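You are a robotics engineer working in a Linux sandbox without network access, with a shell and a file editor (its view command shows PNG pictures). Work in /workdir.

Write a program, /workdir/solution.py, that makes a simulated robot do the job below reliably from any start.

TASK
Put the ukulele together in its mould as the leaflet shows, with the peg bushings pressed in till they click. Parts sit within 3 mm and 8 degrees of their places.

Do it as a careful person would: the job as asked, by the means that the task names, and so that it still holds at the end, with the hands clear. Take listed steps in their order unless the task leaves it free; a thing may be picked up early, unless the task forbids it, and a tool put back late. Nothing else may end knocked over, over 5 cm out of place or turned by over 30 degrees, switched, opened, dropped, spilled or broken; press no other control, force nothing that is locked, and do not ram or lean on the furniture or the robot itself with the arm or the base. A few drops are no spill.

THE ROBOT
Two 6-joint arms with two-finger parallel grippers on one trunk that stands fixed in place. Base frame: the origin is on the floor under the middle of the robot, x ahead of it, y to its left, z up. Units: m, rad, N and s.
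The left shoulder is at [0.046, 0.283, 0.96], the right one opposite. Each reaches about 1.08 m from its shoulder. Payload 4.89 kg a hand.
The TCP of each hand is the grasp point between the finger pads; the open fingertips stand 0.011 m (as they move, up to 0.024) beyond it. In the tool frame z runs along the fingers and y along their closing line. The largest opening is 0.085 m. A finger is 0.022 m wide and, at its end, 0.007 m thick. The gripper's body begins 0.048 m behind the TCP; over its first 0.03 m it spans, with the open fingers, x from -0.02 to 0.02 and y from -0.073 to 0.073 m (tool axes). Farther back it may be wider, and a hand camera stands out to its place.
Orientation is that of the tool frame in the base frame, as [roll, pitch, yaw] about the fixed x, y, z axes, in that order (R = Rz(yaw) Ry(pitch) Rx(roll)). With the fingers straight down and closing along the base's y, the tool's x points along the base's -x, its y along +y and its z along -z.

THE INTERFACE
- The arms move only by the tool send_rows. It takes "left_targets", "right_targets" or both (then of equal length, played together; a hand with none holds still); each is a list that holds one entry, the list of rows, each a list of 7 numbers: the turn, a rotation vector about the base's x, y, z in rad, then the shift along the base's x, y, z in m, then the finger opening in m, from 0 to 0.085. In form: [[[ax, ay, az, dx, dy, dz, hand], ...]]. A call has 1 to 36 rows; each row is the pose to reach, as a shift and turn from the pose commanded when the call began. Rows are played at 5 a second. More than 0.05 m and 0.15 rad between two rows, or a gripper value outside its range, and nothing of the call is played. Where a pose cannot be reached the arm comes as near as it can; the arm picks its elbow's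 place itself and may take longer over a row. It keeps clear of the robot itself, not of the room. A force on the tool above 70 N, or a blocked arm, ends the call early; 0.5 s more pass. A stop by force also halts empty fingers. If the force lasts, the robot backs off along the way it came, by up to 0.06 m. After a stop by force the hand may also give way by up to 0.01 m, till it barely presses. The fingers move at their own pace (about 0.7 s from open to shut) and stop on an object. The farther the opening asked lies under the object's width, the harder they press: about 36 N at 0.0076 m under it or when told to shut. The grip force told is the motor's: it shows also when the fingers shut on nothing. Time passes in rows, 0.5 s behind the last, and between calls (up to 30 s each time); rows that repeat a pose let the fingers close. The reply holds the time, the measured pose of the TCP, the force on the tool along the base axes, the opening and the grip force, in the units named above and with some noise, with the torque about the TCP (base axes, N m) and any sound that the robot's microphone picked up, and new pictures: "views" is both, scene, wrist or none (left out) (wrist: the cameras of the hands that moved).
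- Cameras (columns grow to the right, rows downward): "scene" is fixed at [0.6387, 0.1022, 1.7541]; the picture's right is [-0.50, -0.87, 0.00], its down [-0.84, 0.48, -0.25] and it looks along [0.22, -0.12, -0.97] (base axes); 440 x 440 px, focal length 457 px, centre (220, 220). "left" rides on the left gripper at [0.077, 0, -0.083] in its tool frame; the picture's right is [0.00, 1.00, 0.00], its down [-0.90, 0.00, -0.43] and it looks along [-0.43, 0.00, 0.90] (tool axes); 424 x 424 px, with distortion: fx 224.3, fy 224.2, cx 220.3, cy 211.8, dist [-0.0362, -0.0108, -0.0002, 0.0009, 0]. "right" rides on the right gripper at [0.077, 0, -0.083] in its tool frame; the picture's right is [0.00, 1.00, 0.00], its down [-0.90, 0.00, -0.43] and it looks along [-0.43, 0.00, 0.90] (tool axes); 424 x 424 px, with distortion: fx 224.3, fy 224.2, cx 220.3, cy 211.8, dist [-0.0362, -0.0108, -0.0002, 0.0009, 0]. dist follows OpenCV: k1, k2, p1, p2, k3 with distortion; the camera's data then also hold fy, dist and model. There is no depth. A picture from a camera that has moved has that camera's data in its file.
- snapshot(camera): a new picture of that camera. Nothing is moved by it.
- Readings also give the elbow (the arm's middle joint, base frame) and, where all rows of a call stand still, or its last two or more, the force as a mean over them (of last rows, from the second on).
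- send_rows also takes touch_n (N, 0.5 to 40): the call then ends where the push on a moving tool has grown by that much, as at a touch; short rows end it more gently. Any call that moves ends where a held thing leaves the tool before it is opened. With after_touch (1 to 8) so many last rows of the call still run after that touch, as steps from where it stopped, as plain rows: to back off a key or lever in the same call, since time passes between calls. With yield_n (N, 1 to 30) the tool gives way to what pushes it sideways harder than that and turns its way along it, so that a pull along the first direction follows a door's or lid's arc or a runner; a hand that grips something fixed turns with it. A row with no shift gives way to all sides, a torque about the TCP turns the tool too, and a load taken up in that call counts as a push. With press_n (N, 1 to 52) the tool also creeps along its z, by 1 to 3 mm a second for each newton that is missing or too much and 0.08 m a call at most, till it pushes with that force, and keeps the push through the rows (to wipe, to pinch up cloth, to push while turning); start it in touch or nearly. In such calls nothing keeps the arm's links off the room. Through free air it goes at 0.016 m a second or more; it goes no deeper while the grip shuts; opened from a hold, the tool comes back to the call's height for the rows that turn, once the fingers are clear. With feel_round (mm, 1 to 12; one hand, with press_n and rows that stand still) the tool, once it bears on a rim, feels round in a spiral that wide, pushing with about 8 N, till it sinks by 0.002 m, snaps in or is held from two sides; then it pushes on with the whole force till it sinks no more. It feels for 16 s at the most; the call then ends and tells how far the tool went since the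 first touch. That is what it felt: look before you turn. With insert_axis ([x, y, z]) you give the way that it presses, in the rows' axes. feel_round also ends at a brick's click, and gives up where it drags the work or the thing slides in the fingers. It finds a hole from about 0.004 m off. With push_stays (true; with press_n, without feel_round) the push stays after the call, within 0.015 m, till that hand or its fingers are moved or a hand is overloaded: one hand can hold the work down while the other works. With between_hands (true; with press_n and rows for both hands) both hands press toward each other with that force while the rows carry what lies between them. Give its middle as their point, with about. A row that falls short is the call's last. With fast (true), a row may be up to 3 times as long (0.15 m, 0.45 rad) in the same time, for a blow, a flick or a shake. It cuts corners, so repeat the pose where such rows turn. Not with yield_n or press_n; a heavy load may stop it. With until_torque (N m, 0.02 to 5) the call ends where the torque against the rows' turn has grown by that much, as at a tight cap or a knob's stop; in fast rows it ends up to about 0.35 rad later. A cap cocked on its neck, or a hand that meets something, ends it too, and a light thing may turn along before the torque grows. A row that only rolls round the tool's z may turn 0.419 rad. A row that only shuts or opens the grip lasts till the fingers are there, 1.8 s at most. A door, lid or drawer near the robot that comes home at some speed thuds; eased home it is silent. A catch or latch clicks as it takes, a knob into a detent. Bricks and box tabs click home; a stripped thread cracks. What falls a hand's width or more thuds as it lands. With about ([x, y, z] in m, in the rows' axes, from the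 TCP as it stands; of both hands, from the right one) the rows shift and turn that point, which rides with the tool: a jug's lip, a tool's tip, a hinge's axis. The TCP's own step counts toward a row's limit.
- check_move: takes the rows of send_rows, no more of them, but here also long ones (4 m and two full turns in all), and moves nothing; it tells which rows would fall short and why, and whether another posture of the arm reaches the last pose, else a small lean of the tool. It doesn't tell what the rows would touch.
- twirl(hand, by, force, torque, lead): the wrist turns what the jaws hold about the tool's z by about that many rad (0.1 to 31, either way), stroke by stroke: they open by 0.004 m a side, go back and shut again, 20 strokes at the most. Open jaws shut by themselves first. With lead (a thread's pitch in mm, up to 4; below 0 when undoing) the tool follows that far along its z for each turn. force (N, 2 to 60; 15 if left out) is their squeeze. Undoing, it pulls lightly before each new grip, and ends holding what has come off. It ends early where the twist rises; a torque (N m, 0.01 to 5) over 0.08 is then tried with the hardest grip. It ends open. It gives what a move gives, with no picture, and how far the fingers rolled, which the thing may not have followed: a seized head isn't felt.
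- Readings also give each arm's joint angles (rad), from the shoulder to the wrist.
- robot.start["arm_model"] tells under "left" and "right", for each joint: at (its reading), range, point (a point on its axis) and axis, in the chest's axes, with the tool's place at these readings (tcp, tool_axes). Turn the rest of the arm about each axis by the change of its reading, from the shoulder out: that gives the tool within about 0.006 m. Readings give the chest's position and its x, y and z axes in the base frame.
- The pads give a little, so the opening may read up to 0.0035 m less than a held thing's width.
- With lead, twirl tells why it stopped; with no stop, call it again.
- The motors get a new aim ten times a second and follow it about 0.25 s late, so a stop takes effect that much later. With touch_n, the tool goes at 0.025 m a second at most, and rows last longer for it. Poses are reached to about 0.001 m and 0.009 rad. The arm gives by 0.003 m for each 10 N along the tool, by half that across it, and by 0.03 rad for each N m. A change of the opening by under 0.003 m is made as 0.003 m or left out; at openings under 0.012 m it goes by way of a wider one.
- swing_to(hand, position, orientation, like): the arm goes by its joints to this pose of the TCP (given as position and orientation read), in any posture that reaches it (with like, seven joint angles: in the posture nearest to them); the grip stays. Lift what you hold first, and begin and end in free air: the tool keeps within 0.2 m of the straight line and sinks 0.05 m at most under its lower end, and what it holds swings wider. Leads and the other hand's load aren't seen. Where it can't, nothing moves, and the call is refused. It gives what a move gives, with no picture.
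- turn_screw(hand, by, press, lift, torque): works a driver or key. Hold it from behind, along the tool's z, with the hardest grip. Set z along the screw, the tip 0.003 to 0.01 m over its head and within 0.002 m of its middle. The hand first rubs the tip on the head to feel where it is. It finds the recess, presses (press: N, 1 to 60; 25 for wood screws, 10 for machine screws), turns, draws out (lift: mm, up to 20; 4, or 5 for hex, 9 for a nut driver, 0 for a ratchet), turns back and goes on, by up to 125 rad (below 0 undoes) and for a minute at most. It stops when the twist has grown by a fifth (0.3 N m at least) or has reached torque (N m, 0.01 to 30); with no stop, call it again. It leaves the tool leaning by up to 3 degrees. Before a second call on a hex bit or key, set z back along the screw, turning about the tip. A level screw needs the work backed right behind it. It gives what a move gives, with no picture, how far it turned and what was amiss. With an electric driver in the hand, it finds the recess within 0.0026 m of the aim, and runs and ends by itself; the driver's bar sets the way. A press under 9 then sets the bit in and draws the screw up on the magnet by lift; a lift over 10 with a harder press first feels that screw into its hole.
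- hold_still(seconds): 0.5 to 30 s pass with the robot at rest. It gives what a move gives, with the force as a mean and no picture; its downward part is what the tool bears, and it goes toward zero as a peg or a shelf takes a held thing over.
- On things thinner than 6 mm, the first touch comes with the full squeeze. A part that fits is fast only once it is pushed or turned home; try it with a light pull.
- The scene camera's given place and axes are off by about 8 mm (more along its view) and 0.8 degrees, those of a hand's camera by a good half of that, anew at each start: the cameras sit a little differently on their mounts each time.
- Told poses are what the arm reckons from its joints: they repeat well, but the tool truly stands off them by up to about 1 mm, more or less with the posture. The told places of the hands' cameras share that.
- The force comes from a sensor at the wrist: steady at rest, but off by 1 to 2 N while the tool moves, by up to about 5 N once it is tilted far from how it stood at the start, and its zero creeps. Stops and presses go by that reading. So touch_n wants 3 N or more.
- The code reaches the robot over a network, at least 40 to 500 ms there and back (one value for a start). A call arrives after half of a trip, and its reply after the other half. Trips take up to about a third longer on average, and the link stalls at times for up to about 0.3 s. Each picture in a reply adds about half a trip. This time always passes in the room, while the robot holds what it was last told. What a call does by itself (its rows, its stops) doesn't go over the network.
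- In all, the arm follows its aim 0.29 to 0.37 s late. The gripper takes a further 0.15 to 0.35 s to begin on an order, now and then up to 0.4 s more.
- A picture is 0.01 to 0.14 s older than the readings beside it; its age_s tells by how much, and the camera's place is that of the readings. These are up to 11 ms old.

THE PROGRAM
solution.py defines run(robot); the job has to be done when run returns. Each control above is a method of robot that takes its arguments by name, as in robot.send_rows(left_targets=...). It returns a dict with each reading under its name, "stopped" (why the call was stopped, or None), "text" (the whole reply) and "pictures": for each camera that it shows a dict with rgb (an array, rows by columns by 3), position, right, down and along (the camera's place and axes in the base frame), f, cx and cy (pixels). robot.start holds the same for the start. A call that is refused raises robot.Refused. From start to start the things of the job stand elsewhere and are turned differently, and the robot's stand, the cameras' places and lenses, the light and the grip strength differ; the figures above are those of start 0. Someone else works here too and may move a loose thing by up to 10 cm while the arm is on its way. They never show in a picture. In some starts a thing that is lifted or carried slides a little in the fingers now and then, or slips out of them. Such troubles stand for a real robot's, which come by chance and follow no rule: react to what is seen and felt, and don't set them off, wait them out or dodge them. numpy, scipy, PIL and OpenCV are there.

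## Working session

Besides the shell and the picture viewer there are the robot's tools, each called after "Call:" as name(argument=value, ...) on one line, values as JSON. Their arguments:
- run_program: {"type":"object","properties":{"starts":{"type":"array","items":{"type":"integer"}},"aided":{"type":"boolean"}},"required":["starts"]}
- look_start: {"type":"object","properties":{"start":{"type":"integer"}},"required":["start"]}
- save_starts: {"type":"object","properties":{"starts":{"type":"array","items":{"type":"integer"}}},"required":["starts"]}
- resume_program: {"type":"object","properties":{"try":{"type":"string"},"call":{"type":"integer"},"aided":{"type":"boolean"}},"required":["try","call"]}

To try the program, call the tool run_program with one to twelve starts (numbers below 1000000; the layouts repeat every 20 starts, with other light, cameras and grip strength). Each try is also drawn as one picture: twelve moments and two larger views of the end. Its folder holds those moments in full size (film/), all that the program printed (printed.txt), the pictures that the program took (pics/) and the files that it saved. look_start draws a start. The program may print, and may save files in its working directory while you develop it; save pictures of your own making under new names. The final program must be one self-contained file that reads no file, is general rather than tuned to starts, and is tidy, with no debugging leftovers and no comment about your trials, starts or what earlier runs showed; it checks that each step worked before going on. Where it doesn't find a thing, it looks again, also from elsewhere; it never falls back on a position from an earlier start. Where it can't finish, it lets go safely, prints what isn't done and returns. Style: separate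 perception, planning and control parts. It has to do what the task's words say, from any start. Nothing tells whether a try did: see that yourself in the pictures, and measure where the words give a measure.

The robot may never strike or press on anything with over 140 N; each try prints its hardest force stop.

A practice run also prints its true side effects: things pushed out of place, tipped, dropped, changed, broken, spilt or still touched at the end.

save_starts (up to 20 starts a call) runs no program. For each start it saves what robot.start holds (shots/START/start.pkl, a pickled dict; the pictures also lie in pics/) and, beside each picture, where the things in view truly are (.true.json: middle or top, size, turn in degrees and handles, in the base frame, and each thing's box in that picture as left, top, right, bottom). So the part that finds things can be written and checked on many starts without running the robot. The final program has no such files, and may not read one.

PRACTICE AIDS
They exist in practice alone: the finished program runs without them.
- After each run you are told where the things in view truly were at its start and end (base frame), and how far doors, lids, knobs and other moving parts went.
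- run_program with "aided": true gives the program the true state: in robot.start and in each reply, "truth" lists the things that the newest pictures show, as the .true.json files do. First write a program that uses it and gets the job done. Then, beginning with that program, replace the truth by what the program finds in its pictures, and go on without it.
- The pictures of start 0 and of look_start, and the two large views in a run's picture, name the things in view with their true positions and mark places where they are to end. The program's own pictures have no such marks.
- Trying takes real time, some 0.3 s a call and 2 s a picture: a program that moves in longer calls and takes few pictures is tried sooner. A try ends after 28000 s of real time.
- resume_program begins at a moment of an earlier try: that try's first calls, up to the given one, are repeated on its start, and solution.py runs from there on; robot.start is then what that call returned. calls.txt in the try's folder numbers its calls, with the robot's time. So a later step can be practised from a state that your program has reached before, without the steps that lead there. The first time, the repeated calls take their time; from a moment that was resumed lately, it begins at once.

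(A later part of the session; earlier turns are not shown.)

View /workdir/v/a.png

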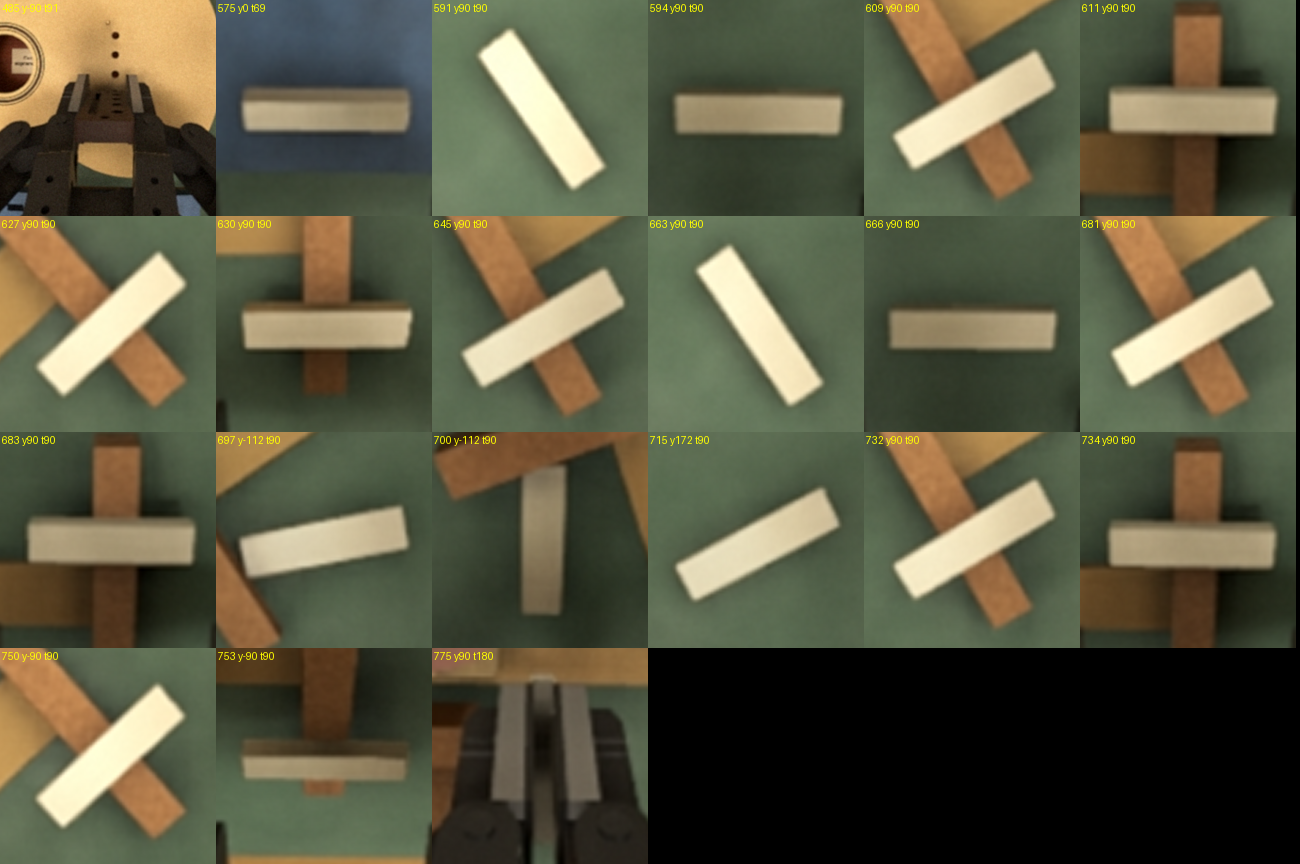

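```bash
cd /workdir; wc dev/src/*; cat dev/build.sh; cat dev/x3.py
```

```text
   111    379   3244 dev/src/a_base.py
   178    915   7330 dev/src/c_edges.py
    56    412   2402 dev/src/d_hand.py
   323   2274  16839 dev/src/e_kit.py
   158    928   7588 dev/src/f_picture.py
   138    896   7324 dev/src/g_search.py
   283   1786  14189 dev/src/h_bench.py
   119    851   6316 dev/src/i_astray.py
   103    639   4911 dev/src/m_kinematics.py
   100    677   5271 dev/src/n_relief.py
   335   2389  17858 dev/src/o_grips.py
   157   1162   7698 dev/src/p_braces.py
   154    835   7814 dev/src/s_arm.py
   533   2553  24191 dev/src/t_job.py
  2748  16696 132975 total
#!/bin/bash
# build.sh [experiment.py] : concatenates src into solution.py; an experiment file replaces run()
cd /workdir/dev; if [ -n "$1" ]; then cat src/*.py rec.py "$@"; else cat src/*.py; fi > ../solution.py; python -m py_compile ../solution.py && rm -rf ../__pycache__; wc -l ../solution.py
STATE = None; FIRST = 0; LAST = 20; DROPS = 0.0; LIMIT = 2400
PATIENCE = 4
import resource
_carry = Job.carry; DROPPED = set(); DICE = []
def carry(self, target):
    if not DICE: DICE.append(np.random.default_rng(int(self.bench.mould.p[0] * 1e8) % 100000))
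    k = STEP[0]
    if k in DROPPED: return _carry(self, target)
    DROPPED.add(k)
    if DICE[0].uniform() >= DROPS * {0: .7, 1: .7, 2: 1.5, 7: 1.5, 12: 1.5, 13: 1.5, 14: 1.5, 15: 1.5}.get(k, .6): return _carry(self, target)
    arm = self.hold.arm; share = DICE[0].choice([0.1, 0.2, DICE[0].uniform(.2, .9), 0.95, 1.0]); move = arm.move
    def cut(poses, rest=1):
        del arm.move
        arm.move(poses[:max(3, int(len(poses) * share))]); at = arm.pose
        arm.holds = False; arm.fingers(arm.opening + 0.008); arm.go(arm.model.in_reach(arm.aim.shifted(Z * 0.03))); arm.fingers(0); arm.held_at = at
        say('  FORCED', share); raise Trouble('the part slipped out of the fingers')
    arm.move = cut
    _carry(self, target)
Job.carry = carry
_print = print
def print(*a):
    say('PRINT', *a)
def run(robot):
    failed = []
    try:
        robot, job = begin(robot, STATE)
        for k, step in list(enumerate(leaflet()))[FIRST:LAST]:
            checkpoint(robot, job, k); say('STEP', k, step.kind.name, 'call', robot.n, 't', robot.t, 'cpu %.0f MB %d' % (time.process_time(), resource.getrusage(0).ru_maxrss // 1024)); STEP[0] = k
            try:
                job.do(step)
            except Exception as e:
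                print('TROUBLE', k, e); failed.append(k)
                if not isinstance(e, Trouble): say('CRASH', traceback.format_exc())
                if job.hold or k in (2, 7, 13) or len(failed) > 2: break
            finally:
                flush('fit%02d' % k)
            if robot.t > LIMIT: break
        job.park(job.arms[job.working])
    except Exception:
        say('CRASH', traceback.format_exc()); _print(traceback.format_exc()[-500:])
    _print('failed', failed)
    robot.save()
```

```bash
cd /workdir/dev; cat src/t_job.py
```

```text
@dataclass
class Hold:
    """A part in a hand; 'up' is the direction, in the tool's frame, in which it was lifted."""
    arm: Arm
    thing: Thing
    grip: Grip
    up: np.ndarray

    @property
    def pose(self):
        return self.arm.pose @ self.grip.tool.inv

    @property
    def bulk(self):
        return self.arm.bulk(self.grip.tool.inv(part_cloud(self.thing.kind)))

    def keys(self, step):
        return self.grip.tool.inv(np.c_[np.array(step.keys) * MM, np.zeros(len(step.keys))])


HOVER = 2.5
PATIENCE = 8
STRADDLE = 7.5 * MM
SURVEY = {"left": [(-280, -190), (-290, 10), (-190, 85), (-80, 85), (30, 0), (-70, -200)],
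          "right": [(190, -190), (175, 10), (55, -10), (50, -215)]}


class Job:
    """The assembly, step by step."""

    def __init__(self, robot):
        self.robot = robot
        self.arms = {side: Arm(robot, side) for side in ("left", "right")}
        self.models = {side: arm.model for side, arm in self.arms.items()}
        self.bench = self.working = self.hold = None

    # ---- getting about

    def relief(self):
        return self.bench.relief(without=self.hold and self.hold.thing)

    def airspace(self):
        """What a hand has to clear in flight; things that are not of the kit count as 6 cm high."""
        return Relief(self.bench.floor + 0.06, self.bench.pieces())

    def hover(self, arm, pose):
        """Flies the empty hand to the pose, or as near to it as is clear and in reach."""
        arm.fly(arm.model.in_reach(clear_of(self.relief(), pose, arm.bulk(), 0.011)), self.airspace())

    def approach(self, arm, pose):
        """Brings the empty hand to a pose near by, over everything if it has to turn."""
        if abs(arm.model.posture(pose)[5] - arm.model.posture(arm.aim)[5]) > 0.15:
            self.hover(arm, pose)
        arm.sidle(pose)

    def carry(self, target):
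        """Takes the held part to where the tool has this pose, slowly and low over the bench."""
        arm, thing, bench = self.hold.arm, self.hold.thing, self.bench
        relief = Relief(bench.floor, bench.pieces(without=thing) + [bench.mould(piece) for piece in bench.CLUTTER])
        path = np.array([arm.aim.p, target.p]) if thing.kind.stand else even_path(bench, relief, arm.aim.p, target.p)
        arm.move(low_route(arm.model, relief, arm.aim, target, path, self.hold.bulk))

    def park(self, arm):
        spot_below = np.r_[arm.model.base[:2] + (0.55, 0), self.bench.floor + 0.04]
        arm.fly(vantage(arm.model, spot_below, 0.3), self.airspace())

    def nearer_side(self, point):
        return "left" if point[1] > self.bench.mould.p[1] - 0.075 else "right"

    def use(self, side):
        """Clears the bench for this arm."""
        if self.working not in (None, side):
            self.park(self.arms[self.working])
        self.working = side
        return self.arms[side]

    # ---- looking

    def view(self, side, point, distance):
        arm = self.use(side)
        self.hover(arm, vantage(arm.model, point, distance))
        return arm.look()

    def overview(self, side, shift=0):
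        """Pictures of this arm's half of the bench."""
        return [self.view(side, self.bench.mould(np.array([u + shift, v + shift, 25]) * MM), 0.23) for u, v in SURVEY[side]]

    def locate_mould(self):
        """The mould as the scene camera has it. If it doesn't show, the hands draw back for another look."""
        scene = self.robot.start["pictures"]["scene"]
        for _ in range(3):
            mould, fit = find_mould(Picture(scene, told_pose(scene)))
            if fit.match > 0.3:
                return mould
            for arm in self.arms.values():
                arm.go(arm.aim.shifted((-0.05, 0.06 * np.sign(arm.model.base[1]), 0.02)))
            scene = self.robot.snapshot(camera="scene")["pictures"]["scene"]
        raise Trouble("the mould is not to be seen")

    def survey(self):
        """Finds the mould, calibrates both hand cameras on it, and finds the parts."""
        self.bench, pictures = Bench(self.locate_mould()), []
        for side, arm in self.arms.items():
            views = self.overview(side)
            arm.mount, mould, _ = calibrate(views, self.bench.mould)
            if not pictures:
                self.bench = Bench(mould)
            arm.correct(self.bench.mould.p - mould.p)
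            arm.model.floor = self.bench.floor
            for picture in views:
                picture.tool = picture.tool.shifted(arm.offset)
                picture.aim(arm.mount)
            pictures += views
        self.bench.take_stock(pictures)
        if any(map(self.bench.missing, self.bench.SEARCH_ORDER)):
            self.bench.take_stock(self.overview("right", -35) + self.overview("left", 35))

    def views_round(self, kind, point):
        """Three pictures of the place where a part may lie."""
        side = self.nearer_side(point)
        self.use(side).asked = WIDEST
        point = np.r_[point[:2], self.bench.relief().height(point, 10) + 0.005]
        return [self.view(side, point + 0.04 * heading(angle * DEG), 0.155 + kind.radius / 2) for angle in (70, 190, 310)]

    def look_for(self, kind, seat, point, pictures):
        """Finds a missing part: in the pictures of a point if it is there, else anywhere on the bench."""
        found = [best_find(pictures, kind, self.bench, point, seat, 0.11)] if pictures else [(0, None)]
        if found[0][0] < SURE:
            wide = self.overview(self.working, 15) + self.overview(other_side(self.working), 15)
            for pose in sightings(wide, kind, self.bench, *self.bench.area, 4):
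                point = pose(kind.middle)
                found.append(best_find(self.views_round(kind, point), kind, self.bench, point, seat, 0.035))
                if found[-1][0] > SURE:
                    break
        score, thing = max(found, key=lambda entry: entry[0])
        if score < LIKELY:
            raise Trouble(f"no {kind.name} is to be found")
        self.bench.add(thing)
        return thing

    def look_closely(self, arm, thing, tool):
        """Measures a loose thing once more, from behind the pose that is to take it."""
        pictures = []
        if thing.kind.is_long:
            self.hover(arm, looking(thing.middle, 0.09 + thing.kind.radius, tool.R))
            pictures.append(arm.look())
        elif thing.astray:
            pictures.append(self.view(arm.side, thing.middle, 0.13))
        self.hover(arm, stepped_back(tool, 0.015))
        pose = relocate(thing, pictures + [arm.look()], self.bench)
        if pose is None:
            raise Trouble(f"the {thing.kind.name} has moved")
        thing.pose = pose

    def sight(self):
        """Measures how the part sits in the fingers. Returns the picture, with the part hidden."""
        arm, kind, grip = self.hold.arm, self.hold.thing.kind, self.hold.grip
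        picture = arm.look()
        pose = measure_held(picture, kind, self.hold.pose, grip.point, arm.pose.R @ self.hold.up)
        if pose is None:
            raise Trouble(f"the {kind.name} is not in the fingers")
        self.hold.grip = Grip(grip.pinch, pose.inv @ arm.pose)
        picture.hide(pose, kind.pieces)
        return picture

    def find_seat(self, pictures, step, host, place, thing):
        """The pose that a part should take, as these pictures have it; 'place' is that pose in its host."""
        point = host.pose(place.p)
        for picture in pictures:
            cover(picture, [other for other in self.bench.things if other not in (host, thing)], point[2] + step.sunk * MM)
        shape = step.landmarks or (host.kind.shape if host.kind is MOULD else host.kind.shape.on_any_ground)
        return measure_host(pictures, shape, host.pose, point) @ place

    def seated_pose(self, picture, step, host, thing):
        """The pose in which a picture shows the part in its seat; None if it doesn't."""
        kind, around, picture = step.kind, picture.twin(), picture.twin()
        around.hide(host.pose @ step.seat, kind.pieces)
        seat = self.find_seat([around], step, host, step.seat, thing)
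        cover(picture, [other for other in self.bench.things if other is not thing], seat(kind.corners)[:, 2].max())
        pose = measure_seated(picture, step, seat)
        if pose is None or np.linalg.norm(pose(kind.corners) - seat(kind.corners), axis=1).max() > 2.5 * MM:
            return None
        return pose

    # ---- taking a part and setting it down

    def pinch(self, arm, thing, grip, pose):
        """Closes the fingers on the thing, which is at this pose."""
        arm.fingers(0)
        if not grip.width - min(3.5 * MM, grip.width / 2) < arm.opening < grip.width + 2.5 * MM:
            raise Trouble(f"the fingers missed the {thing.kind.name}")
        self.hold = Hold(arm, thing, Grip(grip.pinch, pinched(grip, pose.inv @ arm.pose)), way_out(arm.pose) @ arm.pose.R)
        arm.holds = True

    def take(self, arm, thing, grip):
        """Takes a loose thing from above."""
        arm.asked = grip.opening
        self.look_closely(arm, thing, thing.pose @ grip.tool)
        tool = thing.pose @ grip.tool
        arm.sidle(clear_of(self.relief(), tool, arm.bulk(), 5 * MM))
        if arm.feel(tool.p - arm.aim.p, force=4):
            if arm.pose.p[2] > tool.p[2] + (1.5 + thing.astray) * MM:
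                raise Trouble(f"the fingers met something at the {thing.kind.name}")
            arm.go(arm.aim.shifted(Z * 0.7 * MM))
        elif thing.kind.pocket and not thing.astray:
            arm.settle(tool, grip.tool.inv(grip.point)[None], 0.25 * MM, along=tool.R[:, 1])
        self.pinch(arm, thing, grip, thing.pose)

    def release(self):
        hold, self.hold = self.hold, None
        hold.thing.pose = hold.arm.held_at @ hold.grip.tool.inv
        hold.arm.loosen()

    def set_down(self, tool):
        """Carries the held part to where the tool has this pose, lowers it till it bears, and lets go."""
        arm = self.hold.arm
        self.carry(clear_of(self.relief(), tool, self.hold.bulk, 6 * MM))
        arm.feel(Z * (tool.p[2] - arm.aim.p[2] - 3 * MM), force=2.5, pace=0.002)
        self.release()

    def rise(self, arm):
        """Lifts the open hand off what it has set down."""
        arm.go(arm.model.in_reach(arm.aim.shifted(way_out(arm.aim) * 0.02), 0.3), 0.008)

    def let_go(self, planner):
        """Sets down what is held, where it came from if that is in reach, and lifts the hand clear."""
        arm = self.hold.arm if self.hold else self.arms[self.working]
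        try:
            if arm.holds:
                grip = self.hold.grip
                stops = [stop for stop in (self.hold.thing.pose, *planner.stops) if planner.setting(arm.side, grip, stop) < np.inf]
                self.set_down(stops[0] @ grip.tool if stops else arm.aim.shifted(-Z * self.relief().clearance(arm.aim(self.hold.bulk))))
        except Trouble as trouble:
            print(f"{planner.kind.name}: {trouble}")
        if self.hold:
            self.release()
        elif not arm.asked:
            arm.loosen()
        self.rise(arm)

    def ferry(self, arm, brace, plan):
        """Takes a brace aslant and sets it down on the free bench."""
        arm.asked, way = plan.opening, way_out(plan.tool) * 0.016
        self.approach(arm, plan.tool.shifted(way))
        if arm.feel(-way):
            arm.go(arm.aim.shifted(Z * 0.7 * MM))
        arm.fingers(0)
        if not 4 * MM < arm.opening < 14 * MM:
            raise Trouble(f"the fingers missed the {brace.kind.name}")
        self.hold, arm.holds = Hold(arm, brace, Grip(brace.kind.pinches[0], brace.pose.inv @ arm.pose), -Z), True
        self.set_down(plan.landing.shifted(-Z * 3 * MM))
        arm.fingers(0.022)

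    def shove(self, arm, thing, poses):
        """Moves a part along the bench with the shut fingers."""
        self.approach(arm, poses[0].shifted(Z * 0.012))
        arm.feel(-Z * 0.012)
        arm.play(poses[1:], touch_n=12)
        thing.pose = thing.pose.shifted((arm.pose.p - poses[0].p) * (1, 1, 0))

    def bring_near(self, brace):
        """Brings a brace that lies too far off for a square grip nearer to the free bench."""
        arm = self.use("left")
        for has_looked in (False, True):
            ferry = plan_ferry(self.bench, arm.model, brace)
            shove = None if ferry else plan_shove(self.bench, arm.model, brace)
            if not ferry and not shove:
                raise Trouble(f"the {brace.kind.name} is out of reach")
            arm.asked = ferry.opening if ferry else 0.0
            if not has_looked:
                self.look_closely(arm, brace, ferry.tool if ferry else shove[0])
        if ferry:
            self.ferry(arm, brace, ferry)
        else:
            self.shove(arm, brace, shove)

    def restage(self, thing, planner):
        """Brings a part that can't go to its seat as it lies into a better pose."""
        side = self.nearer_side(thing.middle)
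        if lies_far(self.bench, thing):
            self.bring_near(thing)
        elif plan := planner.detour():
            self.take(self.use(plan.side), thing, plan.grip)
            self.set_down(plan.goal @ self.hold.grip.tool)
        elif poses := plan_sweep(self.bench, self.models[side], thing):
            arm = self.use(side)
            arm.asked = 0.0
            self.hover(arm, poses[0])
            self.shove(arm, thing, poses)
        else:
            raise Trouble(f"there is no way to take the {thing.kind.name}")
        self.rise(self.arms[self.working])

    def hand_over(self, plan):
        """Passes the held part to the other hand."""
        giver, taker, thing = self.hold.arm, self.arms[plan.side], self.hold.thing
        self.carry(plan.meeting @ self.hold.grip.tool)
        self.sight()
        pose = self.hold.pose
        tool = pose @ plan.grip.tool
        near = backed(tool, 0.05)
        if pose.apart(plan.meeting)[1] > 8 * DEG or not taker.model.reaches(tool, near):
            raise Trouble(f"the {thing.kind.name} has turned in the fingers")
        taker.asked = plan.grip.opening + RELEASE_GAP
        taker.fly(self.aside(taker, near), self.airspace())
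        try:
            taker.move(straight(taker.aim, near, 0.03) + straight(near, tool, 0.008))
            self.pinch(taker, thing, plan.grip, pose)
        except Trouble:
            self.withdraw(taker)
            raise
        self.working = plan.side
        self.withdraw(giver)
        taker.fingers(0)

    @staticmethod
    def aside(arm, pose):
        """A pose above this one and toward the arm's own side."""
        return arm.model.in_reach(pose.shifted((0, 0.13 * np.sign(arm.model.base[1]), 0.07)))

    def withdraw(self, arm):
        """Takes a hand away from a part that the other one holds."""
        arm.fingers(0.02)
        away = backed(arm.aim, 0.05)
        arm.move(straight(arm.aim, away, 0.015) + straight(away, self.aside(arm, away), 0.03))
        self.park(arm)

    # ---- putting it in

    def lower(self, step, seat, width):
        """Lowers the held part from over its seat. Returns whether it went in."""
        arm, grip = self.hold.arm, self.hold.grip
        tool = seat @ grip.tool
        depth = max(step.drop * MM, overlap(tool, (grip.width, grip.slack), self.relief())) if step.drop else -1.5 * MM

        def passing(x, z):
            return tool.shifted((seat.R[:, 0] * x + Z * z) * MM)

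        def is_in():
            return (self.hold.pose.p - seat.p)[2] < (depth if step.drop else step.early * MM) + 1.5 * MM

        over = passing(step.lead_in[0][0] if step.lead_in else 0, step.entry + HOVER)
        arm.sidle(over)
        arm.settle(over, self.hold.keys(step), step.play * MM)
        for x, z in step.lead_in:
            if arm.feel(passing(x, z).p - over.p, force=3, pace=0.002):
                return False
            over = passing(x, z)
        arm.feel(Z * (tool.p[2] + depth - over.p[2]), force=3 if step.drop else 4, pace=0.002)
        if not is_in() and step.nudge:
            arm.push(step.nudge, 8)
            if step.kind is PEG and self.hold.thing.astray:
                self.twist_in(is_in)
            if not is_in():
                arm.feel_round(width)
                arm.push(step.nudge, 5)
            arm.ease_off()
        return is_in()

    def twist_in(self, is_in):
        """Turns a peg to and fro on its slot, till it drops in."""
        arm, axis = self.hold.arm, Pose(self.hold.pose.p)
        local = axis.inv @ arm.aim
        for angle in np.array([1, 2, 1, 0, -1, -2, -3, -4, -2, 0, 2, 3, 4, 2, 0]) * 6 * DEG:
            end = axis @ Pose(R=turn(Z * angle)) @ local
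            if not is_in() and arm.model.reaches(end):
                arm.push(4, 5, end)

    def rock_in(self, step, seat, short):
        """Rocks a brace into its notches, feeling for the far one's back. Returns whether it went in."""
        arm, grip = self.hold.arm, self.hold.grip
        plan = plan_rocking(arm.model, step.kind, seat, grip, short)
        if not plan:
            raise Trouble(f"the {step.kind.name} cannot be brought to its seat")
        entry, way, onward = plan
        arm.sidle(entry[0])
        arm.settle(entry[0], self.hold.keys(step), step.play * MM)
        unloaded = arm.force[2]
        arm.go(entry[1], 1.2 * MM)
        if not arm.feel(onward * (short + 3.5) * MM, force=4, pace=MM):
            return False
        miss = onward * (onward @ (arm.pose.p - way[0].p))
        if arm.play([pose.shifted(miss) for a, b in zip(way, way[1:]) for pose in straight(a, b, 1.2 * MM)]):
            return False
        bears = arm.feel(Z * ((seat @ grip.tool).p[2] - arm.aim.p[2] - 4.5 * MM), force=9, pace=0.002)
        return (bears or arm.force[2] > unloaded + 2.5) and (self.hold.pose.p - seat.p)[2] < 1.3 * MM

    def insert(self, step, host, place):
        """Carries the held part over its seat and lowers it in. Returns the seat."""
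        arm, thing, relief = self.hold.arm, self.hold.thing, self.relief()
        for attempt in range(2 if thing.kind in BRACES else 4):
            pictures = []
            for back, *aside in step.views:
                view = stepped_back(host.pose @ place @ self.hold.grip.tool, (step.entry + HOVER) * MM, back * MM)
                view = view.shifted(host.pose.R[:, :2] @ aside * MM)
                view = arm.model.in_reach(clear_of(relief, view, self.hold.bulk, 5 * MM), 0.1)
                if attempt or pictures:
                    arm.sidle(view)
                else:
                    self.carry(view)
                pictures.append(self.sight())
            seat = self.find_seat(pictures, step, host, place, thing)
            if self.rock_in(step, seat, 2.2 + attempt) if thing.kind in BRACES else self.lower(step, seat, 1 + attempt):
                return seat
        raise Trouble(f"the {thing.kind.name} does not go in")

    def shake_down(self, arm):
        """Sways a bushing that has caught on the rim of its hole till it drops in under the fingertips."""
        middle = arm.aim
        for offset in (0, 1, -1, 0, 1.5, -1.5, 0.5, -0.5):
            arm.fingers(STRADDLE)
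            if arm.opening < STRADDLE + 2.5 * MM:
                arm.go(middle)
                return
            start = middle.shifted(ahead(middle) * offset * MM)
            arm.move([start.shifted(Z * MM), start])
            arm.fingers(0.017)
            arm.move([start.shifted(start.R[:, 1] * y * MM) for y in (1, 2, 3, 3.5, 3.5, 1, -1, -2, -3, -3.5, -3.5, 0)])
        raise Trouble("the bushing does not drop into its hole")

    def press_home(self, arm, seat):
        """Presses on a bushing's flange, a fingertip to each side of the post, till it clicks or stands flush."""
        over, heights = arm.aim, []
        for force in (34, 40, 46):
            arm.feel(-Z * 0.008, pace=0.002)
            heights.append(arm.pose(hand_cloud(round(STRADDLE / MM))[0])[:, 2].min() - seat(BUSHING.corners)[:, 2].max())
            clicked = heights[-1] < heights[0] - 1.3 * MM
            if not clicked:
                clicked = "snap" in arm.push(force, 9)
                arm.ease_off()
            arm.fingers(0.014)
            arm.go(over, 0.004)
            if clicked:
                return
            arm.fingers(STRADDLE)
        if heights[-1] > 0:
            raise Trouble("the bushing did not click")

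    def inspect(self, arm, step, host, thing):
        """Looks whether the part sits in its seat."""
        relief, kind = self.relief(), step.kind
        above = clear_of(relief, arm.aim, arm.bulk(), 0.012)
        if kind.is_long:
            arm.go(above, 0.015)
            picture = self.view(arm.side, thing.middle, 0.09 + kind.radius)
        else:
            arm.sidle(clear_of(relief, stepped_back(above, 0), arm.bulk(), 0.012))
            picture = arm.look()
        pose = self.seated_pose(picture, step, host, thing)
        if pose is None:
            raise Trouble(f"the {kind.name} does not show in its place")
        thing.pose = pose

    def fit(self, step, thing, host, plan):
        """Takes a part, puts it in and checks that it sits."""
        if plan.fetch:
            self.take(self.use(other_side(plan.side)), thing, plan.fetch)
            self.hand_over(plan)
        else:
            self.take(self.use(plan.side), thing, plan.grip)
        arm = self.hold.arm
        seat = self.insert(step, host, host.pose.inv @ plan.goal)
        self.release()
        thing.pose = seat
        if step.kind is BUSHING:
            self.shake_down(arm)
            self.press_home(arm, seat)
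        thing.seated = True
        self.inspect(arm, step, host, thing)

    # ---- a whole step

    def look_again(self, step, host, thing):
        """Finds a part anew, be it in its seat or anywhere else."""
        kind, seat = step.kind, host.pose @ step.seat
        self.bench.things.remove(thing)
        pictures = self.views_round(kind, thing.middle)
        if np.linalg.norm(thing.middle - seat(kind.middle)) < 0.05 and (thing.seated or kind is not BUSHING):
            poses = list(filter(None, (self.seated_pose(picture, step, host, thing) for picture in pictures)))
            if len(poses) > 1:
                self.bench.things.append(Thing(kind, poses[0].toward(poses[1], 0.5), seated=True))
                return self.bench.things[-1]
        return self.look_for(kind, seat, thing.middle, pictures)

    def next_part(self, step, host):
        """A loose part for the step. One that has not been seen yet is looked for."""
        for thing in self.bench.of_kind(step.kind, False):
            return thing
        self.bench.album = []
        return self.look_for(step.kind, host.pose @ step.seat, None, [])

    def do(self, step):
        """Seats one part. Whenever something goes wrong, it lets go, looks again and starts afresh."""
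        host, mishaps = self.bench.of_kind(step.host, True)[0], 0
        thing = self.next_part(step, host)
        self.bench.blot(thing)
        for _ in range(20):
            planner = Planner(self.bench, self.models, thing, step, host.pose)
            try:
                if plan := planner.direct(thing.pose):
                    return self.fit(step, thing, host, plan)
                self.restage(thing, planner)
            except Trouble as trouble:
                print(f"{step.kind.name}: {trouble}")
                self.let_go(planner)
                mishaps += 1
            thing = self.look_again(step, host, thing)
            if thing.seated:
                return
            if mishaps == PATIENCE:
                break
        raise Trouble(f"the {step.kind.name} could not be put in")

    def stand_clear(self):
        if self.bench and self.working:
            self.park(self.arms[self.working])


def run(robot):
    job, steps = Job(robot), leaflet()
    try:
        job.survey()
        while steps:
            job.do(steps[0])
            steps.pop(0)
    except Trouble as trouble:
        print(f"Stopped: {trouble}. Not put in: {', '.join(step.kind.name for step in steps)}.")
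    try:
        job.stand_clear()
    except Trouble as trouble:
        print(f"The hand is not clear: {trouble}.")
```

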